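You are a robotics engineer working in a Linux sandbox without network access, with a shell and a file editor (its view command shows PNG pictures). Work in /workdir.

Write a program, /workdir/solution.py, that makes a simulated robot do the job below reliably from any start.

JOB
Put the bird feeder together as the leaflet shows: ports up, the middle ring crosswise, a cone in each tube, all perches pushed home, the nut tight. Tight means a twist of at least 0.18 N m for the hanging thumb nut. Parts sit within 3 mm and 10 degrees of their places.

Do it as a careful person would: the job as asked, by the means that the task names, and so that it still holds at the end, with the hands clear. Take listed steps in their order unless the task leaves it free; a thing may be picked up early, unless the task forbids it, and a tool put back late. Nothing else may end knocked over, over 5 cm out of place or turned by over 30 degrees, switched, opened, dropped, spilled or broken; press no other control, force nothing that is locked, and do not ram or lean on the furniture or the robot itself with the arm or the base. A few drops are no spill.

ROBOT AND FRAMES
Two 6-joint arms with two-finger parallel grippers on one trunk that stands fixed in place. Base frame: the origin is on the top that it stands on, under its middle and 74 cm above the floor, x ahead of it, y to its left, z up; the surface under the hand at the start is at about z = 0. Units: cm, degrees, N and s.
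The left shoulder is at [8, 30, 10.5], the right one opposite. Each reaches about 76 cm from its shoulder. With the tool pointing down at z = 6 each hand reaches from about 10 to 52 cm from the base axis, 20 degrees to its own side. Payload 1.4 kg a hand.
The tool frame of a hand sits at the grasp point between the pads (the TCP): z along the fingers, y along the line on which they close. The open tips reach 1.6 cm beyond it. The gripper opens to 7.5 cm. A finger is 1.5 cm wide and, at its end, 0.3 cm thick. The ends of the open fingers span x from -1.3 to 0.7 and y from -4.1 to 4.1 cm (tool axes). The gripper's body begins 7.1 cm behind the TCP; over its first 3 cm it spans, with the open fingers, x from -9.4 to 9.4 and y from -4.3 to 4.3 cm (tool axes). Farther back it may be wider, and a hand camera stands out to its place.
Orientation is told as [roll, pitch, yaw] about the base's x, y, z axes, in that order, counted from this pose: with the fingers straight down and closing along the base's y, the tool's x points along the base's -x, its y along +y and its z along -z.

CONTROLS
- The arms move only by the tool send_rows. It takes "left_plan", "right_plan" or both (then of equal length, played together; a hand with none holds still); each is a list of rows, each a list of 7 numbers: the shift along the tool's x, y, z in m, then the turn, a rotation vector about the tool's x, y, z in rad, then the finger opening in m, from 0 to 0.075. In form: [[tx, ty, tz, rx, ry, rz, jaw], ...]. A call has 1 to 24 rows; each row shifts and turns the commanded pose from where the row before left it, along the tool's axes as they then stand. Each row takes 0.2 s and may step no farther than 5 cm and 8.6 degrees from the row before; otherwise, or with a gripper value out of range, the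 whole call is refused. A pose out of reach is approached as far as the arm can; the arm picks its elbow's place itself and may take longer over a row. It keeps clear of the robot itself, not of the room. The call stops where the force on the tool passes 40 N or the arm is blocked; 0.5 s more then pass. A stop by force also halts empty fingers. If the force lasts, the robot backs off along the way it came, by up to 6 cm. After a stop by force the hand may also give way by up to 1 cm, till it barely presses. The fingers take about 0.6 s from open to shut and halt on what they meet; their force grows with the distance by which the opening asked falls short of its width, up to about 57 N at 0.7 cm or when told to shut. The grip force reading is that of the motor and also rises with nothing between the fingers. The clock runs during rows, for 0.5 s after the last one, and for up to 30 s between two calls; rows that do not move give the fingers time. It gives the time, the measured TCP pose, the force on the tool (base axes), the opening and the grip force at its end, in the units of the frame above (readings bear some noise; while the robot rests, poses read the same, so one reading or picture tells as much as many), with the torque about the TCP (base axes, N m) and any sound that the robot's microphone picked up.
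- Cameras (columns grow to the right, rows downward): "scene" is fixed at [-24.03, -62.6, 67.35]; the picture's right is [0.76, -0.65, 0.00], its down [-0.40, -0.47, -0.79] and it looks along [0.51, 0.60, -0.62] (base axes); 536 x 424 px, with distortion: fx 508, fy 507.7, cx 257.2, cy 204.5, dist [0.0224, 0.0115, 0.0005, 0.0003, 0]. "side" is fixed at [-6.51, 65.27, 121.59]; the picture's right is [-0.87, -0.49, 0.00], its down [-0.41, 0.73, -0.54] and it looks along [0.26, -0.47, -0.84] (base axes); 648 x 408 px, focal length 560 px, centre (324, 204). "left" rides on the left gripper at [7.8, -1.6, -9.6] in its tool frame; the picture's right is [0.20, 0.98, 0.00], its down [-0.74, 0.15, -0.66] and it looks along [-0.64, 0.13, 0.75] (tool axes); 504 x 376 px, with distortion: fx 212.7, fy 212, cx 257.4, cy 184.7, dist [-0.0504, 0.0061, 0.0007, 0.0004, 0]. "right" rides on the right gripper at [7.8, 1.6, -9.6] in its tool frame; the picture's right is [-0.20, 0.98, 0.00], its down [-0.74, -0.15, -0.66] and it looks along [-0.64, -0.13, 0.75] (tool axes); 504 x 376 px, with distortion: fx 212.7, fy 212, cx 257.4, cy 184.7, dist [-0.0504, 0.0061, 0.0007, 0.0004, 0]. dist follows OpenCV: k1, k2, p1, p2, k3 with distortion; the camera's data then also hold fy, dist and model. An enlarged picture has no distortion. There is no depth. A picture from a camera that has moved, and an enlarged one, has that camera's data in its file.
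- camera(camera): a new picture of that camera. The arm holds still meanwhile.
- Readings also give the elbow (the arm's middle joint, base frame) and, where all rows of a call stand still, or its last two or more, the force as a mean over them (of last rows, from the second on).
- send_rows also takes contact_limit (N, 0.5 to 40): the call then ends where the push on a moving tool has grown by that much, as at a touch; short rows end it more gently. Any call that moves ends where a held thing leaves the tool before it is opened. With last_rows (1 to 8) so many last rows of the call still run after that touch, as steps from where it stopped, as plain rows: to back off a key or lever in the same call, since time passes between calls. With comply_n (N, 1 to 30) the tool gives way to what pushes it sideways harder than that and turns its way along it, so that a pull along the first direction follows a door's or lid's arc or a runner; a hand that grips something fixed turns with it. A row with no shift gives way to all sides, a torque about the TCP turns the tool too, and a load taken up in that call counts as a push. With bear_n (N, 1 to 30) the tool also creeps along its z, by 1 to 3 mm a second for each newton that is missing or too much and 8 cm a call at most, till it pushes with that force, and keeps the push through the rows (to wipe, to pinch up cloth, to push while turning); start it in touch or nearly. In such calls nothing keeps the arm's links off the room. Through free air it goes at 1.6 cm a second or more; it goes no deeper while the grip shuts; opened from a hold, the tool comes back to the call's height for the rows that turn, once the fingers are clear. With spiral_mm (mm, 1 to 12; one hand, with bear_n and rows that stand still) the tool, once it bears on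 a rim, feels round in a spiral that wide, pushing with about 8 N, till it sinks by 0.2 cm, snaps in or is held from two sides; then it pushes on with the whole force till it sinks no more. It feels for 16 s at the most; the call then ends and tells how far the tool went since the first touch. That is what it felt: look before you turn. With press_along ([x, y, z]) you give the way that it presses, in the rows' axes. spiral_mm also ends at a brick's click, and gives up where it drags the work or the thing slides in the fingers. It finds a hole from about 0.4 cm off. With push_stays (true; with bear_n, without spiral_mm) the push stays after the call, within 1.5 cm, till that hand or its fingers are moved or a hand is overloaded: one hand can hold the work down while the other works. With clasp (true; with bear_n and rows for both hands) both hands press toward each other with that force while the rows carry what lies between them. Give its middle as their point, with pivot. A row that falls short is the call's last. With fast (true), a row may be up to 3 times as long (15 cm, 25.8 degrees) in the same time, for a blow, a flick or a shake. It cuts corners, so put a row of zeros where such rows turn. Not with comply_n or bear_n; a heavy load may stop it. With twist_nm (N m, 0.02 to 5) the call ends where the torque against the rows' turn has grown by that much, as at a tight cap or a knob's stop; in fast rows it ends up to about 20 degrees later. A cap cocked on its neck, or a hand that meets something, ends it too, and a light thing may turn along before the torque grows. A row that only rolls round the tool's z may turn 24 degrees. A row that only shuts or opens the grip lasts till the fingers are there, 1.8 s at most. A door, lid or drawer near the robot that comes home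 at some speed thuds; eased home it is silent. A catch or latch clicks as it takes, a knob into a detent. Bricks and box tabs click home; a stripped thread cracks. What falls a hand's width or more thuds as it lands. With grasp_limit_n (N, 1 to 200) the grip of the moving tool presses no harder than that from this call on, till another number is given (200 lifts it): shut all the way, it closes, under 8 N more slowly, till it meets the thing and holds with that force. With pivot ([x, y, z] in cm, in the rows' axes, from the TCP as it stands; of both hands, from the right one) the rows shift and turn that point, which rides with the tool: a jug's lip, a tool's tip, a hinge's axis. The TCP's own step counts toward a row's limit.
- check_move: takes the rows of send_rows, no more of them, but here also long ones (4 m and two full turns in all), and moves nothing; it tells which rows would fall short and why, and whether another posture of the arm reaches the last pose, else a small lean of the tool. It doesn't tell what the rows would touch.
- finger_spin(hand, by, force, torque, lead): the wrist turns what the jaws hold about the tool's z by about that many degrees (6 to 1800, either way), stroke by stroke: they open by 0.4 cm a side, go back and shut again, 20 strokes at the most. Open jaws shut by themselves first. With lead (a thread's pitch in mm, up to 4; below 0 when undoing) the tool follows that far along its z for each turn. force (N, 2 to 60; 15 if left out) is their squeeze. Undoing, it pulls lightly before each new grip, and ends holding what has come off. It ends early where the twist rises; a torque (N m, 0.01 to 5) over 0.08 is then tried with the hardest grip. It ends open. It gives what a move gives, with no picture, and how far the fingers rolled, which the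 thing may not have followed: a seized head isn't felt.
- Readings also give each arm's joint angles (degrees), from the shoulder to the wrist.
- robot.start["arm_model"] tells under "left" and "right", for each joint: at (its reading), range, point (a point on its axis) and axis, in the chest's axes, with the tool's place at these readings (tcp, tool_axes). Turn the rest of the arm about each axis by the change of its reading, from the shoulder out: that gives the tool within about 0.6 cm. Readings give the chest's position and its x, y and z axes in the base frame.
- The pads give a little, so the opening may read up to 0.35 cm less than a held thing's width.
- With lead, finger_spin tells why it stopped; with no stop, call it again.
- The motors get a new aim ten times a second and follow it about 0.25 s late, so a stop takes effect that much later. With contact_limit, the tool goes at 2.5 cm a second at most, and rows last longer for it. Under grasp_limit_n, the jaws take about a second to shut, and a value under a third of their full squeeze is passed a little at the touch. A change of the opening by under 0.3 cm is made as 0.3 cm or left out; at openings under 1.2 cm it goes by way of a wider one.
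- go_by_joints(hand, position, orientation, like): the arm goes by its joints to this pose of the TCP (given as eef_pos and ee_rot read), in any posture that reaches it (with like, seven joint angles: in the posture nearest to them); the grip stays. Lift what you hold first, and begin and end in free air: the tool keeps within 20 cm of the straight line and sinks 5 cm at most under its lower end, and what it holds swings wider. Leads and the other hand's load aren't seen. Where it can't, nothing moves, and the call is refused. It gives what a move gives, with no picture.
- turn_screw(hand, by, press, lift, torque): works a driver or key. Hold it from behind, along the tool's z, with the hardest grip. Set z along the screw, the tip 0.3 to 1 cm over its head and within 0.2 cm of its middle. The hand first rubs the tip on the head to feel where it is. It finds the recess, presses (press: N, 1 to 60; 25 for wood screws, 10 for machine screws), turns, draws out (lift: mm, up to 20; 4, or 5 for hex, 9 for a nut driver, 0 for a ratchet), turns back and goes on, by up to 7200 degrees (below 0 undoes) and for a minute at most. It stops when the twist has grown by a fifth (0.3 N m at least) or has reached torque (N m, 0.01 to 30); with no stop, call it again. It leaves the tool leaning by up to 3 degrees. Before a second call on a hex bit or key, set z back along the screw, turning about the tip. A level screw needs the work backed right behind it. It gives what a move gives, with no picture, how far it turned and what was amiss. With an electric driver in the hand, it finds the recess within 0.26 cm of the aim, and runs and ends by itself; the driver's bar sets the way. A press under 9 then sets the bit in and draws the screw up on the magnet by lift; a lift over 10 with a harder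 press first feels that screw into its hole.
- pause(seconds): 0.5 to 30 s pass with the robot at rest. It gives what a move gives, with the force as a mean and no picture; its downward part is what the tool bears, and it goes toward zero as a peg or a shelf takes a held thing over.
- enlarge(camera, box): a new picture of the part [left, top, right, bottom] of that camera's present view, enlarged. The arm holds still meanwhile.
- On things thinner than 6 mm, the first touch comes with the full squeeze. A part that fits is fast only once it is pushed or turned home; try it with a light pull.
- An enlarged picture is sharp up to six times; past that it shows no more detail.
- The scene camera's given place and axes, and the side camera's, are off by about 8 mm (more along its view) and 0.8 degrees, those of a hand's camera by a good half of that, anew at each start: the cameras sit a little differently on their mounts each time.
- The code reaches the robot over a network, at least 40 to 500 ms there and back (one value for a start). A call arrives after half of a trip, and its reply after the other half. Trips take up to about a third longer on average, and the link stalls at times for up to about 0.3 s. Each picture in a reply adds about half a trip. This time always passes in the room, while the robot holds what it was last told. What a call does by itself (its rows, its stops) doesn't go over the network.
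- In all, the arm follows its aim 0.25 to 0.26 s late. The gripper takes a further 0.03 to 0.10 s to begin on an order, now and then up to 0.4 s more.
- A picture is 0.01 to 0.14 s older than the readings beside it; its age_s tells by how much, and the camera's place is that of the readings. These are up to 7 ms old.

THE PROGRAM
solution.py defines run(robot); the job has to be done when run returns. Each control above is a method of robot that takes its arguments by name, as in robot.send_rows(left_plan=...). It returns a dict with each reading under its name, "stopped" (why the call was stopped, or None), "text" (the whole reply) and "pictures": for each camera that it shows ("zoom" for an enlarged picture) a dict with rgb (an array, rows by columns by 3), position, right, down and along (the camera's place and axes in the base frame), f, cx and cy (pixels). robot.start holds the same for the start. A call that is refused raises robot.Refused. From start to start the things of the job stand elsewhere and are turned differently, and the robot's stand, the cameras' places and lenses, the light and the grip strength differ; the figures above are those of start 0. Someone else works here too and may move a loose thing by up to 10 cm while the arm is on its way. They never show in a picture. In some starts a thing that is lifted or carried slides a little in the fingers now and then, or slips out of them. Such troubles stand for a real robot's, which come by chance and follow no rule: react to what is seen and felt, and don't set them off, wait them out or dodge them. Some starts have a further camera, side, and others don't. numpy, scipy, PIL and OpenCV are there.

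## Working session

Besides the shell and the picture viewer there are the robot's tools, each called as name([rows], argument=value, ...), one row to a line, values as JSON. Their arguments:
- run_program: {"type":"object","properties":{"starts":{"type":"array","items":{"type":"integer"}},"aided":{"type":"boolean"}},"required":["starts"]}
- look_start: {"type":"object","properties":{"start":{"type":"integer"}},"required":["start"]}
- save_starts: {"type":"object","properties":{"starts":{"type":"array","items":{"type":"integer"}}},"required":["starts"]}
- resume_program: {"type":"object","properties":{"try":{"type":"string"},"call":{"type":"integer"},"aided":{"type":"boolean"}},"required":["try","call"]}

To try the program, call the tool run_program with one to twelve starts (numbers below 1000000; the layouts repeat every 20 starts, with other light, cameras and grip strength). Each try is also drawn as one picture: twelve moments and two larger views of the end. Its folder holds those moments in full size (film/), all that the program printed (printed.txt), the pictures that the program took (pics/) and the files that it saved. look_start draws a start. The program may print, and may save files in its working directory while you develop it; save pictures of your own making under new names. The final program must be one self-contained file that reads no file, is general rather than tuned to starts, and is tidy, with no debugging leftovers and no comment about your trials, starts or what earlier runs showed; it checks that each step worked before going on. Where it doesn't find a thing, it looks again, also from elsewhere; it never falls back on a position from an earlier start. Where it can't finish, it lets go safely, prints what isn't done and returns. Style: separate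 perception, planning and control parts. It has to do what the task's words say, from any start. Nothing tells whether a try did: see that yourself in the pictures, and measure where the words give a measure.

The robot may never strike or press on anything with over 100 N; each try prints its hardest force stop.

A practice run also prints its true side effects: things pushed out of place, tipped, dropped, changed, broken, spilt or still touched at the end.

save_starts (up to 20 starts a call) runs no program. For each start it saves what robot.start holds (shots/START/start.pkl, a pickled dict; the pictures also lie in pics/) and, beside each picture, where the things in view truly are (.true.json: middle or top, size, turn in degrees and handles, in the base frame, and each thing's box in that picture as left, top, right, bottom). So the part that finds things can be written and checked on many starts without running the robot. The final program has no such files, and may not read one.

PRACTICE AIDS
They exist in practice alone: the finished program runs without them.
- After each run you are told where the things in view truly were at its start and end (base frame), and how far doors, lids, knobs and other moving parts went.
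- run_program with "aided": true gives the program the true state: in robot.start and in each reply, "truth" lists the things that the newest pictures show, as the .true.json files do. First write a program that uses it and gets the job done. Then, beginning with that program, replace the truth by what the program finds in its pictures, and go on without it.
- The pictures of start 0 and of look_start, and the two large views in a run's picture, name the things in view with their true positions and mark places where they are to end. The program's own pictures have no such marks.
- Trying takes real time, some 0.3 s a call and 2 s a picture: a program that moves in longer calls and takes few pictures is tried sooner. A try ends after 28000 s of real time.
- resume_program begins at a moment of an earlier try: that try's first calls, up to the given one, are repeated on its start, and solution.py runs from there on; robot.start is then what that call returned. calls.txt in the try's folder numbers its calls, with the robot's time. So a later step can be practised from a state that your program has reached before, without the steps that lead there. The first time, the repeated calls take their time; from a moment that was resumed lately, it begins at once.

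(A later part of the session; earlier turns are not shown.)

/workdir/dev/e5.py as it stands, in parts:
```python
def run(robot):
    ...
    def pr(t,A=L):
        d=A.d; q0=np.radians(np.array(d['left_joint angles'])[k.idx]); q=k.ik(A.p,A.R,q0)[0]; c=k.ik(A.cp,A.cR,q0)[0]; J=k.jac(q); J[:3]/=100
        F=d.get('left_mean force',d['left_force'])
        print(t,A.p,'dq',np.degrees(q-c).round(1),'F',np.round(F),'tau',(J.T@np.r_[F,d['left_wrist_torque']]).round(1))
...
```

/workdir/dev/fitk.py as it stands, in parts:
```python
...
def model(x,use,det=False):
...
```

```bash
cd /workdir
mkdir -p src; cat > src/00_head.py <<'E'
"""Assembles the bird feeder with two arms. Lengths are in cm, poses are 4 x 4 matrices."""
import itertools
from dataclasses import dataclass, field

import cv2
import numpy as np
from scipy.optimize import least_squares
from scipy.spatial.distance import cdist
from scipy.spatial.transform import Rotation

E
cat > src/10_geometry.py <<'E'

# ======================================================================================
# Geometry and kinematics
# ======================================================================================

X, Y, Z = np.eye(3)
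FINGERS_DOWN = np.diag([-1.0, 1.0, -1.0, 1.0])
JOINTS = [0, 1, 3, 4, 5, 6]         # the six real joints among the seven readings
norm = np.linalg.norm


def unit(v):
    return v / np.maximum(norm(v, axis=-1, keepdims=True), 1e-12)


def rotation(vector):
    return cv2.Rodrigues(np.asarray(vector, float))[0]


def rotation_vector(matrix):
    return Rotation.from_matrix(matrix).as_rotvec()


def make_pose(matrix=np.eye(3), position=(0, 0, 0)):
    pose = np.eye(4)
    pose[:3, :3], pose[:3, 3] = matrix, position
    return pose


def shift(vector):
    return make_pose(position=vector)


def turn(axis, degrees):
    return make_pose(rotation(np.radians(degrees) * axis))


def inverse(pose):
    return make_pose(pose[:3, :3].T, -pose[:3, :3].T @ pose[:3, 3])


def transform(pose, points):
    return np.asarray(points) @ pose[:3, :3].T + pose[:3, 3]


def nudged(pose, step):
    """The pose shifted by step[:3] and turned about its own origin by step[3:] (outer axes)."""
    return make_pose(rotation(step[3:]) @ pose[:3, :3], pose[:3, 3] + step[:3])


def difference(goal, pose):
    """The step that nudges pose to goal."""
    return np.r_[goal[:3, 3] - pose[:3, 3], rotation_vector(goal[:3, :3] @ pose[:3, :3].T)]


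def orthonormal(columns):
    u, _, v = np.linalg.svd(np.transpose(columns))
    return u @ v


def heading(vector):
    return np.degrees(np.arctan2(vector[1], vector[0]))


def direction(degrees):
    return turn(Z, degrees)[:3, 0]


def wrapped(degrees, period=360):
    return (degrees + period / 2) % period - period / 2


def angle_between(a, b):
    return np.degrees(np.arccos(np.clip(unit(a) @ unit(b), -1, 1)))


def hand_pose(position, azimuth, tilt):
    """A tool that closes level and leans from straight down toward the azimuth."""
    return shift(position) @ turn(Z, azimuth) @ turn(Y, -tilt) @ FINGERS_DOWN


class Chain:
    """Kinematics of one arm. offsets and tip turn the motors' readings into the true pose."""

    def __init__(self, model, chest):
        self.zero = np.radians(model["at"])[JOINTS]
        self.low, self.high = np.radians(model["range"])[JOINTS].T
        self.points = np.array(model["point"])[JOINTS] + chest
        self.axes = unit(np.array(model["axis"])[JOINTS])
        self.tool = make_pose(orthonormal(model["tool_axes"]), np.array(model["tcp"]) + chest)
        self.offsets = np.zeros(6)
        self.tip = np.eye(4)

    def links(self, q):
        """The tool's pose, a point on each joint's axis, and those axes."""
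        matrix, origin = np.eye(3), np.zeros(3)
        points, axes = np.empty((2, 6, 3))
        for i, angle in enumerate(q + self.offsets - self.zero):
            points[i], axes[i] = matrix @ self.points[i] + origin, matrix @ self.axes[i]
            matrix = matrix @ rotation(self.axes[i] * angle)
            origin = points[i] - matrix @ self.points[i]
        return make_pose(matrix, origin) @ self.tool @ self.tip, points, axes

    def forward(self, q):
        return self.links(q)[0]

    def jacobian(self, q):
        pose, points, axes = self.links(q)
        return pose, np.vstack([np.cross(axes, pose[:3, 3] - points).T, axes.T])

    def solve(self, goal, seed):
        """Joint angles near the seed that give the pose, limits aside; None if there are none."""
        q, scale = np.array(seed, float), np.array([0.05, 0.05, 0.05, 1, 1, 1])
        for _ in range(25):
            pose, jacobian = self.jacobian(q)
            error, jacobian = difference(goal, pose) * scale, jacobian * scale[:, None]
            if norm(error) < 2e-5:
                return q
            step = np.linalg.solve(jacobian.T @ jacobian + 1e-4 * np.eye(6), jacobian.T @ error)
            q += step * min(1, 0.6 / np.abs(step).max())
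        return None

    def margin(self, q):
        """Degrees left to the nearest joint limit."""
        return np.degrees(min((q - self.low).min(), (self.high - q).min()))

    def reach(self, goal, margin=3):
        """Elbow-up joint angles for the pose, or None if it is out of reach."""
        radial = heading(goal[:3, 3] - 16 * goal[:3, 2] - 4 * goal[:3, 0] - self.points[0])
        tilt = np.degrees(np.arctan2(goal[:3, 2] @ direction(radial), -goal[2, 2]))
        seed = np.radians([radial * self.axes[0, 2], 20, 90, 70 - np.clip(tilt, -20, 120), 90, 0])
        q = self.solve(goal, seed)
        if q is None or self.margin(q) < margin or q[2] < np.radians(22):
            return None
        return q

E
cat > src/20_camera.py <<'E'

# ======================================================================================
# Perception: pictures and the calibration of the arms
# ======================================================================================

class View:
    """A picture with its lens and the pose of its camera (x right, y down, z ahead)."""

    def __init__(self, picture):
        self.rgb = np.ascontiguousarray(picture["rgb"], np.uint8)
        self.size = np.array(self.rgb.shape[1::-1])
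        self.focal = np.array([picture["f"], picture.get("fy", picture["f"])], float)
        self.centre = np.array([picture["cx"], picture["cy"]], float) - 0.5
        self.lens = np.array(picture.get("dist", np.zeros(5)), float)
        axes = orthonormal([picture["right"], picture["down"], picture["along"]])
        self.pose = make_pose(axes, picture["position"])
        self.q = None                   # joint readings of the arm that carries the camera
        self.blinds = []                # (shape, pose) of the fingers when it was taken

    @property
    def eye(self):
        return self.pose[:3, 3]

    def project(self, points):
        local = (np.asarray(points) - self.eye) @ self.pose[:3, :3]
        depth = np.maximum(local[..., 2], 1e-3)
        x, y = np.clip(local[..., 0] / depth, -3, 3), np.clip(local[..., 1] / depth, -3, 3)
        k1, k2, p1, p2, k3 = self.lens
        r2 = x * x + y * y
        radial = 1 + r2 * (k1 + r2 * (k2 + r2 * k3))
        bent = [x * radial + 2 * p1 * x * y + p2 * (r2 + 2 * x * x),
                y * radial + 2 * p2 * x * y + p1 * (r2 + 2 * y * y)]
        return np.stack(bent, -1) * self.focal + self.centre

    def local_rays(self, pixels):
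        bent = (np.reshape(pixels, (-1, 1, 2)) - self.centre) / self.focal
        flat = cv2.undistortPointsIter(bent, np.eye(3), self.lens, None, None, (3, 30, 1e-9))
        return unit(np.c_[flat[:, 0], np.ones(len(flat))])

    def on_level(self, pixels, height):
        """Where the pixels' rays meet the level plane at that height."""
        rays = self.local_rays(pixels) @ self.pose[:3, :3].T
        return self.eye + rays * ((height - self.eye[2]) / np.minimum(rays[:, 2:], -1e-3))

    def shows(self, pixels, border=0):
        return np.all((pixels >= border) & (pixels <= self.size - 1 - border), axis=-1)


def find_features(view):
    """Rays (camera axes) and descriptors of the picture's features, bar those on the dark hand."""
    grey = cv2.cvtColor(view.rgb, cv2.COLOR_RGB2GRAY)
    points, descriptors = cv2.SIFT_create(1200, contrastThreshold=0.02).detectAndCompute(grey, None)
    if len(points) < 2:
        return np.zeros((0, 3)), np.zeros((0, 128))
    rays = view.local_rays(np.array([point.pt for point in points]) - 0.25)
    return rays, np.sqrt(descriptors / descriptors.sum(1, keepdims=True))


def match_features(first, second):
    """Pairs of rays that see the same spot of the room from two places."""
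    if min(len(first[0]), len(second[0])) < 20:
        return None
    likeness = first[1] @ second[1].T
    best = likeness.argmax(1)
    gaps = np.sqrt(np.maximum(2 - 2 * np.partition(likeness, -2, axis=1)[:, -2:], 0))
    sure = (gaps[:, 1] < 0.8 * gaps[:, 0]) & (likeness.argmax(0)[best] == np.arange(len(best)))
    sure &= norm(first[0] - second[0][best], axis=1) > 0.015       # not riding with the camera
    a, b = first[0][sure], second[0][best[sure]]
    if len(a) < 14:
        return None
    _, fits = cv2.findEssentialMat(a[:, :2] / a[:, 2:], b[:, :2] / b[:, 2:], np.eye(3),
                                   cv2.RANSAC, 0.999, 0.006, 300)
    if fits is None or fits.sum() < 12:
        return None
    return a[fits[:, 0] > 0], b[fits[:, 0] > 0]


def calibrate_arms(arms, views):
    """Finds the joint offsets and camera mounts that make all the views agree.

    views holds a list of pictures for each arm. Returns each arm's joint offsets and the pose of
    its camera in the frame of the tool as the motors tell it.
    """
    shots = [(k, view) for k in range(len(arms)) for view in views[k]]
    features = [find_features(view) for _, view in shots]
    first, second, rays_a, rays_b = [], [], [], []
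    for i, j in itertools.combinations(range(len(shots)), 2):
        pair = match_features(features[i], features[j])
        if pair is not None:
            first += [i] * len(pair[0])
            second += [j] * len(pair[0])
            rays_a.append(pair[0])
            rays_b.append(pair[1])
    if len(first) < 300:
        return None
    rays_a, rays_b = np.vstack(rays_a), np.vstack(rays_b)

    def unpack(values):
        return [(np.radians(np.r_[v[:5], 0]), nudged(arm.mount, np.r_[v[5:8], np.radians(v[8:])]))
                for arm, v in zip(arms, values.reshape(len(arms), 11))]

    def misses(values):
        found = unpack(values)
        poses = np.array([arms[k].motors.forward(view.q + found[k][0]) @ found[k][1]
                          for k, view in shots])
        a = np.einsum("nij,nj->ni", poses[first, :3, :3], rays_a)
        b = np.einsum("nij,nj->ni", poses[second, :3, :3], rays_b)
        baseline = poses[second, :3, 3] - poses[first, :3, 3]
        across_a, across_b = np.cross(baseline, a), np.cross(baseline, b)
        angles = np.sum(across_a * b, 1) / np.sqrt(np.sum(across_a ** 2 + across_b ** 2, 1))
        return np.r_[np.degrees(angles), values * 0.01]

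    values = np.zeros(11 * len(arms))
    for scale in (3, 0.5, 0.1):
        fit = least_squares(misses, values, loss="cauchy", f_scale=scale, max_nfev=30, ftol=1e-5)
        values = fit.x
    print("cal", len(first), np.median(np.abs(fit.fun)).round(3), values.round(2))  # DEV
    return unpack(values) if np.median(np.abs(fit.fun)) < 0.2 else None

E
cat > dev/offline.py <<'E'
import glob,pickle,sys,time
def load(upto='99'):
    g={'__name__':'sol'}
    import types
    m=types.ModuleType('sol'); sys.modules['sol']=m
    for f in sorted(glob.glob('/workdir/src/*.py')):
        if f.split('/')[-1][:2]<=upto: exec(compile(open(f).read(),f,'exec'),m.__dict__)
    return {k:v for k,v in m.__dict__.items() if not k.startswith('__')}
globals().update(load())
np.set_printoptions(precision=2,suppress=True,linewidth=200)
E
cat > dev/t1.py <<'E'
from offline import *
run=sys.argv[1]; s=int(run.split('start')[1]); st=pickle.load(open(f'shots/{s}/start.pkl','rb'))
class A: pass
arms=[];views=[]
log=pickle.load(open(run+'/log.pkl','rb'))
for h in('left','right'):
    a=A(); a.motors=Chain(st['arm_model'][h],np.array(st['chest position']))
    T=make_pose(Rotation.from_euler('xyz',st[h+'_ee_rot'],degrees=True).as_matrix(),st[h+'_eef_pos'])@FINGERS_DOWN
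    a.mount=inverse(T)@View(st['pictures'][h]).pose; arms.append(a); L=[]
    for l in log:
        if l['kind']=='pic' and l['h']==h:
            v=View(list(l['d']['pictures'].values())[0]); v.q=a.motors.reach(v.pose@inverse(a.mount),0)
            if v.q is not None: L.append(v)
    views.append(L)
print([len(v) for v in views])
t=time.time(); full=calibrate_arms(arms,views); print(time.time()-t)
pickle.dump(full,open(run+'/cal.pkl','wb'))
for k in range(3):
    t=time.time(); c=calibrate_arms(arms,[v[k*14:k*14+14] for v in views]); 
    for i,a in enumerate(arms):
        D=np.array([difference(a.motors.forward(v.q+c[i][0])@c[i][1],a.motors.forward(v.q+full[i][0])@full[i][1]) for v in views[i]]); D[:,3:]*=57.3
        print('   ',D.mean(0),D.std(0),round(time.time()-t))
E
export OMP_NUM_THREADS=1; (python3 dev/t1.py runs/004_start0 > dev/o1.txt & python3 dev/t1.py runs/004_start7 > dev/o2.txt; wait); cat dev/o1.txt dev/o2.txt
```

```text
[45, 45]
cal 61457 0.088 [-2.4   0.89  0.14  1.73  0.04 -1.16 -0.88  1.01 -0.24 -0.37 -4.91  1.15  0.79 -0.41 -3.88 -3.19 -0.45  0.57 -0.56  0.22 -0.4   2.99]
215.1652386188507
cal 6367 0.066 [-2.3   0.82 -0.23  2.23  0.1  -1.12 -0.91  0.98 -0.3  -0.34 -4.96  1.18  0.53 -0.22 -3.87 -3.15 -0.46  0.4  -0.6   0.08 -0.39  2.93]
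    [-0.13 -0.05  0.19  0.08  0.08 -0.02] [0.04 0.05 0.02 0.03 0.04 0.02] 21
    [-0.13 -0.1   0.04  0.01 -0.06  0.13] [0.1  0.06 0.04 0.04 0.06 0.01] 21
cal 5321 0.083 [-2.48  0.97  0.07  1.6   0.09 -1.09 -0.74  0.96 -0.32 -0.61 -4.91  1.02  0.91 -0.26 -4.22 -3.33 -0.66  0.65 -0.9   0.32 -0.21  3.03]
    [ 0.01  0.13  0.01  0.11 -0.29  0.13] [0.08 0.05 0.02 0.16 0.08 0.04] 22
    [ 0.06  0.01  0.29  0.1   0.07 -0.14] [0.08 0.09 0.03 0.12 0.06 0.04] 22
cal 5530 0.079 [-2.63  0.67  0.44  1.71 -0.01 -1.36 -0.91  0.98 -0.2  -0.14 -4.77  1.36  0.9  -0.02 -4.41 -3.22 -0.5   0.47 -0.58  0.15 -0.26  3.  ]
    [ 0.04  0.06  0.06 -0.04  0.24  0.06] [0.07 0.09 0.03 0.15 0.06 0.03] 23
    [ 0.11 -0.02 -0.16  0.09  0.06  0.25] [0.08 0.04 0.02 0.08 0.07 0.03] 23
[45, 45]
cal 78357 0.093 [ 1.63  0.89  0.11  2.7   1.09  0.47 -0.94 -0.82 -0.07 -0.1  -3.57 -1.2   0.78  0.57  6.23  0.75  0.6  -1.27 -0.48 -0.04  0.41 -4.46]
216.48492169380188
cal 8059 0.071 [ 1.61  0.81 -0.56  3.39  1.1   0.55 -0.91 -0.77  0.02 -0.2  -3.45 -1.05  0.51  0.87  6.02  0.62  0.51 -1.24 -0.64 -0.    0.4  -4.44]
    [-0.12  0.05  0.23 -0.02 -0.13 -0.12] [0.05 0.06 0.02 0.07 0.05 0.01] 21
    [-0.02  0.1   0.13  0.06 -0.21  0.16] [0.03 0.03 0.02 0.06 0.03 0.02] 21
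cal 6689 0.072 [ 1.64  1.02  0.25  2.39  1.07  0.38 -1.09 -0.9  -0.25 -0.1  -3.53 -1.08  1.12  0.19  6.19  0.76  0.88 -1.13 -0.46  0.15  0.38 -4.15]
    [ 0.13 -0.14 -0.01  0.12 -0.04  0.01] [0.09 0.07 0.03 0.05 0.1  0.03] 22
    [ 0.02  0.14 -0.1  -0.06 -0.1  -0.23] [0.13 0.14 0.04 0.06 0.07 0.02] 22
cal 6820 0.08 [ 1.64  0.45  0.36  2.91  1.12  0.38 -0.9  -0.74  0.01 -0.11 -3.61 -1.09  0.76  0.64  6.2   0.66  0.44 -1.36 -0.47 -0.23  0.51 -4.77]
    [-0.11  0.06  0.02 -0.04  0.    0.01] [0.04 0.09 0.04 0.03 0.05 0.01] 23
    [ 0.09 -0.04  0.04  0.14  0.07  0.49] [0.09 0.08 0.03 0.07 0.09 0.03] 23
```

```bash
cd /workdir; cat > dev/old.py <<'E'
from offline import *
class A: pass
def load_old(run):
    s=int(run.split('start')[1]); st=pickle.load(open(f'shots/{s}/start.pkl','rb')); cal=pickle.load(open(f'runs/004_start{s}/cal.pkl','rb'))
    arms={};views=[]
    for i,h in enumerate(('left','right')):
        a=A(); a.motors=Chain(st['arm_model'][h],np.array(st['chest position']))
        T=make_pose(Rotation.from_euler('xyz',st[h+'_ee_rot'],degrees=True).as_matrix(),st[h+'_eef_pos'])@FINGERS_DOWN
        a.mount=inverse(T)@View(st['pictures'][h]).pose; arms[h]=a; a.cal=cal[i]
    log=pickle.load(open(run+'/log.pkl','rb')); last=None
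    for l in log:
        if l['kind']=='move': last=l['d']
        if l['kind']=='pic':
            v=View(list(l['d']['pictures'].values())[0]); v.h=l['cam']; v.tag=l['tag']; v.truth=l['d'].get('truth'); v.last=last; v.raw=v.pose
            if v.h in arms:
                a=arms[v.h]; v.q=a.motors.solve(v.pose@inverse(a.mount),np.radians(last[v.h+'_joint angles'])[JOINTS])
                v.pose=a.motors.forward(v.q+a.cal[0])@a.cal[1]
            views.append(v)
    return arms,views
def sheet(ims,cols,out='dev/m.png'):
    h=max(i.shape[0] for i in ims); w=max(i.shape[1] for i in ims); W=np.zeros((h*((len(ims)+cols-1)//cols),w*cols,3),np.uint8)
    for k,i in enumerate(ims): W[h*(k//cols):h*(k//cols)+i.shape[0],w*(k%cols):w*(k%cols)+i.shape[1]]=i
    cv2.imwrite(out,W[...,::-1])
E
cat > dev/t2.py <<'E'
from old import *
for run in('runs/004_start0','runs/004_start7'):
    arms,views=load_old(run)
    for h in arms:
      for mode in('raw','pose'):
        out=[]
        for t in views[0].truth:
            if 'cone' not in t['name']: continue
            P=np.array(t['centre'])-[0,0,.35]; O=[];D=[]
            for v in views:
                if v.h!=h: continue
                keep=v.pose; v.pose=getattr(v,mode)
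                hsv=cv2.cvtColor(v.rgb,cv2.COLOR_RGB2HSV); m=((hsv[...,0]>21)&(hsv[...,0]<33)&(hsv[...,1]>140)).astype(np.uint8)
                n,_,s,c=cv2.connectedComponentsWithStats(m); c=c[1:][s[1:,4]>40]
                k2=v.pose; v.pose=keep; u=v.project(P); v.pose=k2
                if len(c) and v.shows(u,30):
                    j=norm(c-u,axis=1).argmin()
                    if norm(c[j]-u)<25: O.append(v.eye); D.append(v.pose[:3,:3]@v.local_rays(c[j])[0])
                v.pose=keep
            if len(O)<4: continue
            O=np.array(O);D=np.array(D); r=least_squares(lambda x:np.cross(x-O,D).ravel(),P,loss='cauchy',f_scale=.2)
            out.append(f'{r.x-P} n{len(O)} {np.median(np.abs(r.fun)):.2f}')
        print(run[-1],h,mode,*out)
E
python3 dev/t2.py
```

```text
0 left raw [-0.24 -1.43 -0.11] n28 0.48 [-0.22 -0.49  0.65] n14 0.46 [ 0.2  -0.84  0.36] n5 0.12
0 left pose [-0.35  1.13  0.99] n28 0.09 [-0.39  0.75  1.32] n14 0.04 [-0.29  0.28  1.02] n5 0.09
0 right raw [-5.22 -5.13 -2.83] n8 0.30 [-3.24 -3.13 -3.64] n4 0.16 [-2.81 -4.08 -2.88] n4 0.10
0 right pose [-0.72  0.98  0.17] n8 0.04 [-0.38  1.09  0.13] n4 0.09 [-0.32  0.41  0.42] n4 0.08
7 left raw [ 2.09 -1.73 -0.99] n29 0.30 [ 1.66 -1.15 -1.11] n23 0.27 [ 0.7  -0.64  1.36] n6 0.23
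7 left pose [-1.55 -0.96 -0.63] n29 0.06 [-1.52 -0.72 -0.61] n23 0.08 [-1.69 -0.27 -0.72] n6 0.07
7 right raw [ 9.77  9.61 -0.65] n6 0.70 [ 1.49 -9.31  7.29] n4 0.11 [3.9  1.06 2.81] n4 0.09
7 right pose [-2.42 -2.05  0.35] n6 0.05 [-2.39 -2.23  0.79] n4 0.09 [-1.93 -1.25  0.68] n4 0.08
```

```bash
cd /workdir; cat > dev/t3.py <<'E'
from old import *
import os
run=sys.argv[1]
if run.endswith('0'):
  for s in (0,1,7,13):
    st=pickle.load(open(f'shots/{s}/start.pkl','rb'))
    for h in('left','right'):
        c=Chain(st['arm_model'][h],np.array(st['chest position'])); T,P,A=c.links(np.radians([0,0,90,90,90,0])); print(s,h,P.ravel(),T[:3,3])
arms,views=load_old(run); n=len(views)
if not os.path.exists(run+'/m.pkl'):
    F=[find_features(v) for v in views]; M=[]
    for i,j in itertools.combinations(range(n),2):
        p=match_features(F[i],F[j])
        if p is not None: M.append((i,j,*p))
    pickle.dump(M,open(run+'/m.pkl','wb'))
M=pickle.load(open(run+'/m.pkl','rb'))
I=np.concatenate([[m[0]]*len(m[2]) for m in M]); J=np.concatenate([[m[1]]*len(m[2]) for m in M]); RA=np.vstack([m[2] for m in M]); RB=np.vstack([m[3] for m in M])
import scipy.sparse as sp, copy
def poses(x):
    out=[]; ch={}
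    for k,h in enumerate(arms):
        v=x.reshape(2,-1)[k]; c=copy.deepcopy(arms[h].motors)
        d=np.cumsum(v[17:29].reshape(4,3),0); c.points[1:5]+=d; c.points[5]+=d[-1]; c.tool[:3,3]+=d[-1]
        ch[h]=(c,v,nudged(shift(c.points[0]),np.r_[v[11:14],np.radians(v[14:17])])@shift(-c.points[0]),nudged(arms[h].mount,np.r_[v[5:8],np.radians(v[8:11])]))
    for w in views:
        c,v,B,Mo=ch[w.h]; T,P,A=c.links(w.q); lev=np.cross(T[:3,3]-14*T[:3,2]-4*T[:3,0]-P,-Z); lev=(lev*A).sum(1)/20
        out.append(B@c.forward(w.q+np.radians(np.r_[v[:5],0]+v[29:35]*lev))@Mo)
    return np.array(out)
def solve(sig,x,noise=0):
    e=np.zeros((n,6)); JQ=np.array([(lambda T,P,A:np.vstack([np.cross(A,w.eye-P).T,A.T]))(*arms[w.h].motors.links(w.q)) for w in views])*np.pi/180
    for it in range(12):
        P=poses(x)
        if it%6==0: D=np.array([np.ravel([difference(a,b) for a,b in zip(poses(x+1e-3*u),P)])/1e-3 if s>0 else np.zeros(6*n) for u,s in zip(np.eye(len(x)),sig)]).T; D=np.c_[D,sp.block_diag(JQ).toarray()]
        P=np.array([nudged(p,j@ee) for p,j,ee in zip(P,JQ,e)])
        a=np.einsum('nij,nj->ni',P[I,:3,:3],RA); b=np.einsum('nij,nj->ni',P[J,:3,:3],RB); t=P[J,:3,3]-P[I,:3,3]
        ta,tb=np.cross(t,a),np.cross(t,b); s=np.sqrt((ta**2+tb**2).sum(1)); r=(ta*b).sum(1)/s
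        dt=(np.cross(a,b)-(r/s)[:,None]*(np.cross(a,ta)+np.cross(b,tb)))/s[:,None]; da=np.cross(a,-tb)/s[:,None]; db=np.cross(b,ta)/s[:,None]
        w=1/np.sqrt(1+(r/0.0015)**2)/0.003
        Jm=sp.csr_matrix(((np.c_[-dt,da,dt,db]*w[:,None]).ravel(),(np.repeat(np.arange(len(r)),12),np.c_[I[:,None]*6+np.arange(6),J[:,None]*6+np.arange(6)].ravel())),shape=(len(r),6*n))
        H=D.T@(Jm.T@Jm).toarray()@D; g=D.T@(Jm.T@(r*w)); pw=1/np.maximum(np.r_[sig,np.full(6*n,noise)],1e-6)**2
        d=-1.5*np.linalg.solve(H+np.diag(pw),g+pw*np.r_[x,e.ravel()]); x=x+d[:len(x)]; e+=d[len(x):].reshape(n,6)
    print('med',np.degrees(np.median(np.abs(r))).round(4),'noise',e.std(0))
    for v in x.reshape(2,-1): print('   ',v[:5],v[5:11],v[11:17],*( [v[17:29]] if sig[17]>0 else []),v[29:])
    return x
x=np.zeros(70)
for k,h in enumerate(arms): c=arms[h].cal; d=difference(c[1],arms[h].mount); x[35*k:35*k+11]=np.r_[np.degrees(c[0][:5]),d[:3],np.degrees(d[3:])]
S=lambda a,b,c,g:np.tile(np.r_[[5]*11,[a]*3,[b]*2,0,[c]*12,0,[g]*4,0],2)
solve(S(0,0,0,0),x); x=solve(S(3,0,0,0),x); solve(S(3,3,0,0),x); x=solve(S(3,3,0,1),x,.15); solve(S(3,3,.5,1),x,.15)
E
export OMP_NUM_THREADS=1; (python3 dev/t3.py runs/004_start0 > dev/o1.txt & python3 dev/t3.py runs/004_start7 > dev/o2.txt; wait); cat dev/o1.txt dev/o2.txt
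```

```text
0 left [ 6.   29.99  6.4   8.   29.99 10.49  7.99 29.99 36.89 32.49 29.99 42.89 36.45 29.98 35.49 32.5  29.99 31.96] [28.1  29.99 18.87]
0 right [  6.   -30.01   6.4    8.   -30.01  10.49   7.99 -30.01  36.9   32.5  -30.01  42.89  36.45 -30.01  35.49  32.5  -30.01  31.96] [ 28.1  -30.01  18.87]
1 left [ 6.   30.01  6.41  8.   30.01 10.5   7.99 30.   36.91 32.49 30.01 42.9  36.44 30.01 35.5  32.5  30.01 31.97] [28.1  30.01 18.87]
1 right [  6.   -29.99   6.41   8.   -29.99  10.5    8.   -29.99  36.9   32.5  -29.99  42.9   36.45 -29.99  35.5   32.5  -29.99  31.97] [ 28.1  -29.99  18.87]
7 left [ 6.   29.99  6.4   8.   29.99 10.49  8.   29.99 36.9  32.5  29.99 42.9  36.45 29.99 35.49 32.5  29.99 31.97] [28.1  29.99 18.86]
7 right [  6.   -30.01   6.4    8.   -30.01  10.49   8.   -30.01  36.9   32.5  -30.    42.89  36.45 -30.    35.49  32.5  -30.01  31.96] [ 28.1  -30.01  18.86]
13 left [ 6.   30.    6.41  8.   30.   10.5   8.   30.   36.91 32.5  30.   42.91 36.45 30.   35.51 32.5  30.01 31.98] [28.1  30.   18.87]
13 right [  6.   -30.     6.41   8.   -30.    10.5    8.   -30.    36.9   32.5  -30.    42.9   36.45 -30.    35.51  32.5  -30.    31.98] [ 28.1  -30.    18.87]
med 0.0877 noise [0. 0. 0. 0. 0. 0.]
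    [-2.41  0.88  0.15  1.73  0.04] [-1.16 -0.87  1.01 -0.24 -0.37 -4.91] [0. 0. 0. 0. 0. 0.] [0. 0. 0. 0. 0. 0.]
    [ 1.16  0.79 -0.41 -3.88 -3.19] [-0.45  0.56 -0.56  0.22 -0.41  2.99] [0. 0. 0. 0. 0. 0.] [0. 0. 0. 0. 0. 0.]
med 0.0817 noise [0. 0. 0. 0. 0. 0.]
    [-2.68  0.59  0.15  1.76 -0.  ] [-1.18 -0.87  0.97 -0.19 -0.41 -4.96] [-0.34  0.8  -0.42  0.    0.    0.  ] [0. 0. 0. 0. 0. 0.]
    [ 2.48  0.71  0.42 -4.64 -3.2 ] [-0.35  0.63 -0.47  0.25 -0.41  3.02] [ 0.34 -0.8   0.42  0.    0.    0.  ] [0. 0. 0. 0. 0. 0.]
med 0.0824 noise [0. 0. 0. 0. 0. 0.]
    [ 1.85  0.55  0.05  1.86 -0.01] [-1.18 -0.86  0.98 -0.19 -0.41 -4.96] [  1.47  -0.64   8.26  15.96 -10.83   0.  ] [0. 0. 0. 0. 0. 0.]
    [-2.72  0.74  0.28 -4.52 -3.19] [-0.34  0.6  -0.45  0.22 -0.41  3.  ] [ -1.47   0.64  -8.26  15.61 -10.86   0.  ] [0. 0. 0. 0. 0. 0.]
med 0.0453 noise [0.08 0.04 0.03 0.04 0.07 0.06]
    [-5.45  0.2  -0.69  2.24 -0.09] [-1.26 -0.88  1.3  -0.23 -0.34 -4.96] [-2.1   0.01  5.1  11.08 -9.19  0.  ] [0.   0.17 0.38 0.53 1.43 0.  ]
    [ 4.54 -0.21  0.23 -4.42 -3.23] [-0.39  0.57 -0.21  0.16 -0.31  2.93] [ 2.1  -0.01 -5.1  10.76 -9.16  0.  ] [0.   0.33 0.24 0.54 1.25 0.  ]
med 0.0449 noise [0.08 0.04 0.03 0.04 0.07 0.06]
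    [-8.91 -0.04 -0.17  2.06 -0.1 ] [-1.23 -0.89  1.34 -0.25 -0.34 -4.99] [ -4.26  -0.37   6.14  14.7  -14.02   0.  ] [ 0.05  0.    0.19  0.    0.   -0.01  0.07  0.    0.06  0.01  0.    0.06] [0.   0.24 0.24 0.55 1.39 0.  ]
    [ 7.98 -0.49 -0.03 -4.18 -3.21] [-0.38  0.57 -0.18  0.14 -0.32  2.86] [  4.26   0.37  -6.14  14.42 -13.98   0.  ] [ 0.21  0.02 -0.19 -0.01  0.01 -0.01 -0.14  0.01 -0.09  0.13  0.02  0.04] [0.   0.39 0.43 0.33 1.32 0.  ]
med 0.0927 noise [0. 0. 0. 0. 0. 0.]
    [1.63 0.88 0.11 2.7  1.09] [ 0.47 -0.94 -0.82 -0.07 -0.1  -3.57] [0. 0. 0. 0. 0. 0.] [0. 0. 0. 0. 0. 0.]
    [-1.19  0.77  0.56  6.25  0.75] [ 0.6  -1.28 -0.48 -0.04  0.41 -4.46] [0. 0. 0. 0. 0. 0.] [0. 0. 0. 0. 0. 0.]
med 0.0922 noise [0. 0. 0. 0. 0. 0.]
    [1.63 0.98 0.05 2.74 1.1 ] [ 0.48 -0.94 -0.82 -0.07 -0.09 -3.54] [ 0.07 -0.28  0.09  0.    0.    0.  ] [0. 0. 0. 0. 0. 0.]
    [-1.54  0.81  0.32  6.46  0.76] [ 0.57 -1.29 -0.51 -0.04  0.43 -4.46] [-0.07  0.28 -0.09  0.    0.    0.  ] [0. 0. 0. 0. 0. 0.]
med 0.1031 noise [0. 0. 0. 0. 0. 0.]
    [ 9.15  1.01 -0.16  2.88  1.08] [ 0.49 -0.94 -0.77 -0.08 -0.11 -3.56] [  2.96  -0.82   4.91   6.65 -21.8    0.  ] [0. 0. 0. 0. 0. 0.]
    [-9.21  1.1   0.05  6.54  0.79] [ 0.61 -1.33 -0.47 -0.09  0.46 -4.52] [ -2.96   0.82  -4.91   6.47 -22.21   0.  ] [0. 0. 0. 0. 0. 0.]
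med 0.0422 noise [0.1  0.06 0.04 0.05 0.08 0.07]
    [ 5.06  0.45 -0.55  3.2   1.06] [ 0.43 -0.92 -0.42 -0.01 -0.06 -3.45] [  1.29  -0.74   4.92   8.37 -13.95   0.  ] [0.   0.14 0.26 0.96 1.7  0.  ]
    [-5.2   0.61 -0.47  6.67  0.75] [ 0.56 -1.27 -0.24 -0.05  0.55 -4.54] [ -1.29   0.74  -4.92   8.32 -14.32   0.  ] [0.   0.18 0.39 0.64 1.49 0.  ]
med 0.0408 noise [0.1  0.06 0.04 0.05 0.08 0.07]
    [ 5.46  0.27 -0.41  3.06  1.03] [ 0.41 -0.93 -0.4  -0.06 -0.07 -3.53] [  1.03  -0.99   5.68   9.73 -20.35   0.  ] [-0.01  0.01  0.14 -0.02  0.01 -0.09 -0.1   0.02  0.07  0.1   0.01  0.1 ] [0.   0.17 0.38 0.74 1.63 0.  ]
    [-5.55  0.68 -0.1   6.35  0.77] [ 0.53 -1.27 -0.21 -0.06  0.56 -4.57] [ -1.03   0.99  -5.68   9.68 -20.73   0.  ] [ 0.05  0.01 -0.14 -0.    0.01 -0.05 -0.15  0.01  0.14  0.02  0.01  0.15] [0.   0.12 0.37 0.4  1.46 0.  ]
```

```bash
cd /workdir
python3 - <<'E'
s=open('src/10_geometry.py').read()
a=s.index('class Chain:'); b=s.index('    def solve(self')
s=s[:a]+'''class Chain:
    """Kinematics of one arm."""

    def __init__(self, model, chest):
        self.zero = np.radians(model["at"])[JOINTS]
        self.low, self.high = np.radians(model["range"])[JOINTS].T
        self.points = np.array(model["point"])[JOINTS] + chest
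        self.axes = unit(np.array(model["axis"])[JOINTS])
        self.tool = make_pose(orthonormal(model["tool_axes"]), np.array(model["tcp"]) + chest)

    def links(self, q):
        """The tool's pose, a point on each joint's axis, and those axes."""
        matrix, origin = np.eye(3), np.zeros(3)
        points, axes = np.empty((2, 6, 3))
        for i, angle in enumerate(q - self.zero):
            points[i], axes[i] = matrix @ self.points[i] + origin, matrix @ self.axes[i]
            matrix = matrix @ rotation(self.axes[i] * angle)
            origin = points[i] - matrix @ self.points[i]
        return make_pose(matrix, origin) @ self.tool, points, axes

    def forward(self, q):
        return self.links(q)[0]

    def jacobian(self, q, rider=np.eye(4)):
        """The pose of a frame that rides on the tool, and how each joint nudges it."""
        pose, points, axes = self.links(q)
        pose = pose @ rider
        return pose, np.vstack([np.cross(axes, pose[:3, 3] - points).T, axes.T])

    def sag(self, q):
        """How far the hand's weight bends each joint beyond its motor."""
        levers = -self.jacobian(q, shift(HAND_WEIGHT_AT))[1][2]
        return np.radians(SAG_PER_CM * levers)

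'''+s[b:]
s=s.replace("norm = np.linalg.norm\n","HAND_WEIGHT_AT = (-4, 0, -14)\nSAG_PER_CM = np.array([0, 0.01, 0.017, 0.03, 0.075, 0])\nnorm = np.linalg.norm\n")
open('src/10_geometry.py','w').write(s)
s=open('src/20_camera.py').read()
a=s.index('def calibrate_arms')
s=s[:a]+'''def epipolar_system(pose_a, pose_b, rays_a, rays_b, scale):
    """Normal equations in two cameras' steps that bring matched rays to meet, and their misses."""
    a, b = rays_a @ pose_a[:3, :3].T, rays_b @ pose_b[:3, :3].T
    baseline = pose_b[:3, 3] - pose_a[:3, 3]
    across_a, across_b = np.cross(baseline, a), np.cross(baseline, b)
    size = np.sqrt(np.sum(across_a ** 2 + across_b ** 2, 1, keepdims=True))
    miss = np.sum(across_a * b, 1, keepdims=True) / size
    by_shift = np.cross(a, b) - miss / size * (np.cross(a, across_a) + np.cross(b, across_b))
    weight = 1 / np.hypot(2 * scale, 2 * miss)
    rows = np.c_[-by_shift, np.cross(across_b, a), by_shift, np.cross(b, across_a)] * weight / size
    return rows.T @ rows, rows.T @ (miss * weight)[:, 0], miss[:, 0]


def calibrate_arms(arms, views):
    """Finds what the readings of each arm are off by, such that all its views agree.

    views holds a list of pictures for each arm. Returns, for each arm, the joints' offsets, the
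    camera's pose on the tool and the shift of the arm's foot; None if the pictures don't tell.
    """
    shots = [(k, view) for k in range(len(arms)) for view in views[k]]
    features = [find_features(view) for _, view in shots]
    pairs = [(i, j, match_features(features[i], features[j]))
             for i, j in itertools.combinations(range(len(shots)), 2)]
    pairs = [(i, j, rays) for i, j, rays in pairs if rays is not None]
    if len(pairs) < len(shots):
        return None
    arm_doubt = np.r_[np.radians([2, 1, 1, 4, 4, 4]), [0.7] * 3, np.radians([0.4] * 3), [1.5] * 3]
    play = np.radians([0.1, 0.05, 0.05, 0.05, 0.1, 0.1])
    stiffness = np.r_[np.tile(arm_doubt, len(arms)), np.tile(play, len(shots))] ** -2
    values = np.zeros(len(stiffness))
    by_arm, by_shot = values[:15 * len(arms)].reshape(-1, 15), values[15 * len(arms):].reshape(-1, 6)
    for scale in np.r_[np.geomspace(0.05, 0.0015, 12), [0.0015] * 12]:
        poses, chain_rule = [], np.zeros((len(shots), 6, len(values)))
        for i, (k, view) in enumerate(shots):
            chain, mount = arms[k].motors, nudged(arms[k].mount, by_arm[k, 6:12])
            q = view.q + by_arm[k, :6] + chain.sag(view.q) + by_shot[i]
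            pose, by_joint = chain.jacobian(q, mount)
            poses.append(shift(by_arm[k, 12:]) @ pose)
            by_mount = np.kron(np.eye(2), pose[:3, :3] @ mount[:3, :3].T)
            chain_rule[i, :, 15 * k:15 * k + 15] = np.c_[by_joint, by_mount, np.eye(6, 3)]
            chain_rule[i, :, 15 * len(arms) + 6 * i:][:, :6] = by_joint
        curvature, slope, misses = np.zeros((6 * len(shots),) * 2), np.zeros(6 * len(shots)), []
        for i, j, rays in pairs:
            block, pull, miss = epipolar_system(poses[i], poses[j], *rays, scale)
            places = np.r_[6 * i:6 * i + 6, 6 * j:6 * j + 6]
            curvature[np.ix_(places, places)] += block
            slope[places] += pull
            misses.append(miss)
        chain_rule = chain_rule.reshape(-1, len(values))
        values -= np.linalg.solve(chain_rule.T @ curvature @ chain_rule + np.diag(stiffness),
                                  chain_rule.T @ slope + stiffness * values)
    print("cal", len(pairs), np.degrees(np.median(np.abs(np.concatenate(misses)))).round(3), [(np.degrees(v[:6]).round(2), v[6:9].round(2), np.degrees(v[9:12]).round(2), v[12:].round(2)) for v in by_arm])  # DEV
    if np.median(np.abs(np.concatenate(misses))) > 0.003:
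        return None
    return [(v[:6], nudged(arm.mount, v[6:12]), v[12:]) for arm, v in zip(arms, by_arm)]

'''
s=s.replace('''"""Rays (camera axes) and descriptors of the picture's features, bar those on the dark hand."""''','''"""Rays (camera axes) and descriptors of the picture's features."""''')
open('src/20_camera.py','w').write(s)
s=open('dev/old.py').read()
s=s.replace("v.pose=a.motors.forward(v.q+a.cal[0])@a.cal[1]","v.pose=shift(a.cal[2] if len(a.cal)>2 else [0,0,0])@a.motors.forward(v.q+a.cal[0]+a.motors.sag(v.q))@a.cal[1]")
open('dev/old.py','w').write(s)
E
cat > dev/t1.py <<'E'
from old import *
run=sys.argv[1]
arms,views=load_old(run); V=[[v for v in views if v.h==h] for h in arms]; arms=list(arms.values())
full=calibrate_arms(arms,V); pickle.dump(full,open(run+'/cal.pkl','wb'))
for k in range(3):
    t=time.time(); c=calibrate_arms(arms,[v[k*14:k*14+14] for v in V]); print(time.time()-t)
E
export OMP_NUM_THREADS=1; (python3 dev/t1.py runs/004_start0 > dev/o1.txt & python3 dev/t1.py runs/004_start7 > dev/o2.txt; wait); cat dev/o1.txt dev/o2.txt | sed 's/array//g'; python3 dev/t2.py | grep pose
cat > dev/t4.py <<'E'
from old import *
arms,views=load_old('runs/005_start0'); a=arms['left']; ims=[]
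for i,plane in ((1,'y'),(3,'y'),(7,'x')):
    v=views[i]; d=v.last
    T=make_pose(Rotation.from_euler('xyz',d['left_ee_rot'],degrees=True).as_matrix(),d['left_eef_pos'])@FINGERS_DOWN
    q=a.motors.solve(T,np.radians(d['left_joint angles'])[JOINTS]); T=shift(a.cal[2])@a.motors.forward(q+a.cal[0]+a.motors.sag(q)); w=d['left_gripper_width']/2
    im=cv2.resize((255*(v.rgb/255)**.55).astype(np.uint8),None,fx=2,fy=2,interpolation=cv2.INTER_CUBIC)
    print(transform(inverse(T),v.eye))
    for x in range(-10,10):
        for z in range(-14,3):
            u=v.project(transform(T,[x,-w,z] if plane=='y' else [-4.4,x,z]))*2+.5
            cv2.circle(im,tuple(int(k) for k in u),2 if x%5==0 and z%5==0 else 1,(255,0,0) if x%5==0 or z%5==0 else (0,255,0),-1)
            if x%5==0 and z%5==0: cv2.putText(im,f'{x},{z}',tuple(int(k) for k in u),0,.5,(255,255,0))
    ims.append(im[:,100:900] if i==1 else im[:,:800])
sheet(ims[:2],2)
E
python3 dev/t4.py
```

```text
cal 1835 0.045 [(([-2.89,  0.23, -0.62,  2.18,  0.03,  4.9 ]), ([-1.07,  0.08,  1.29]), ([-0.23, -0.33, -0.04]), ([-0.38,  0.51, -0.34])), (([ 2.13,  0.08, -0.04, -4.43, -3.12,  2.89]), ([-0.3 , -0.05, -0.23]), ([ 0.14, -0.3 ,  0.03]), ([ 0.38, -0.51,  0.34]))]
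cal 178 0.041 [(([-1.55,  0.21, -0.37,  1.92, -0.  ,  4.76]), ([-1.06,  0.04,  1.2 ]), ([-0.17, -0.28, -0.04]), ([ 0.37,  0.49, -0.41])), (([ 0.88,  0.03,  0.15, -4.55, -3.08,  3.  ]), ([-0.24, -0.08, -0.11]), ([ 0.1 , -0.29,  0.03]), ([-0.37, -0.49,  0.41]))]
22.57021951675415
cal 159 0.048 [(([-1.04,  0.12, -0.32,  2.04,  0.02,  4.93]), ([-1.05,  0.08,  1.2 ]), ([-0.28, -0.39, -0.05]), ([ 0.59,  0.61, -0.28])), (([ 0.4 ,  0.08, -0.19, -4.27, -3.34,  2.87]), ([-0.32, -0.06, -0.24]), ([ 0.14, -0.25,  0.03]), ([-0.59, -0.61,  0.28]))]
22.034911632537842
cal 180 0.049 [(([-1.59,  0.1 , -0.31,  2.04, -0.01,  4.97]), ([-1.11,  0.11,  1.33]), ([-0.19, -0.26, -0.05]), ([ 0.22,  0.62, -0.24])), (([ 1.14,  0.04, -0.11, -4.4 , -3.22,  2.88]), ([-0.26, -0.11, -0.19]), ([ 0.1 , -0.22,  0.03]), ([-0.22, -0.62,  0.24]))]
20.563812494277954
cal 2164 0.041 [(([ 0.59,  0.43, -0.53,  3.17,  1.01,  3.45]), ([ 0.55, -0.16, -0.47]), ([-0.05, -0.03, -0.03]), ([-0.38, -0.32,  0.19])), (([-0.67,  0.43, -0.4 ,  6.65,  0.77, -4.5 ]), ([ 0.48, -0.26, -0.29]), ([-0.08,  0.52, -0.02]), ([ 0.38,  0.32, -0.19]))]
cal 204 0.039 [(([-0.04,  0.41, -0.4 ,  2.99,  1.06,  3.38]), ([ 0.58, -0.18, -0.52]), ([-0.01, -0.03, -0.03]), ([-0.74, -0.4 ,  0.18])), (([-0.2 ,  0.16,  0.02,  6.49,  0.7 , -4.52]), ([ 0.49, -0.24, -0.31]), ([-0.07,  0.52, -0.02]), ([ 0.74,  0.4 , -0.18]))]
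22.334760189056396
cal 186 0.042 [(([-0.03,  0.36, -0.43,  3.11,  1.01,  3.52]), ([ 0.55, -0.15, -0.51]), ([-0.11, -0.02, -0.03]), ([-0.68, -0.32,  0.15])), (([ 0.24,  0.54, -0.3 ,  6.43,  0.79, -4.3 ]), ([ 0.5 , -0.31, -0.36]), ([ 0.03,  0.52, -0.02]), ([ 0.68,  0.32, -0.15]))]
22.431474685668945
cal 207 0.048 [(([ 0.17,  0.41, -0.2 ,  2.88,  1.03,  3.51]), ([ 0.52, -0.12, -0.53]), ([-0.02, -0.04, -0.03]), ([-0.61, -0.32,  0.15])), (([-0.26,  0.46, -0.09,  6.37,  0.84, -4.5 ]), ([ 0.41, -0.28, -0.35]), ([-0.15,  0.56, -0.02]), ([ 0.61,  0.32, -0.15]))]
20.124644994735718
0 left pose [-0.85  2.04 -0.88] n27 0.07 [-0.74  1.54  1.18] n12 0.04 [-0.75  1.01  1.29] n4 0.03
0 right pose [-1.09  1.58 -0.32] n9 0.06 [-0.78  1.69 -0.44] n4 0.07 [-0.82  0.68 -0.12] n4 0.07
7 left pose [-2.   -0.56 -0.46] n29 0.06 [-1.91 -0.47  1.58] n23 0.05 [-1.98 -0.25 -0.54] n5 0.06
7 right pose [-2.39 -1.08 -0.  ] n6 0.04 [-2.34 -1.1   0.36] n4 0.09 [-2.01 -0.78  0.49] n4 0.09
[ 12.   -25.57  -6.36]
[ 12.22 -25.49  -6.48]
[-25.8  -13.19   3.14]
```

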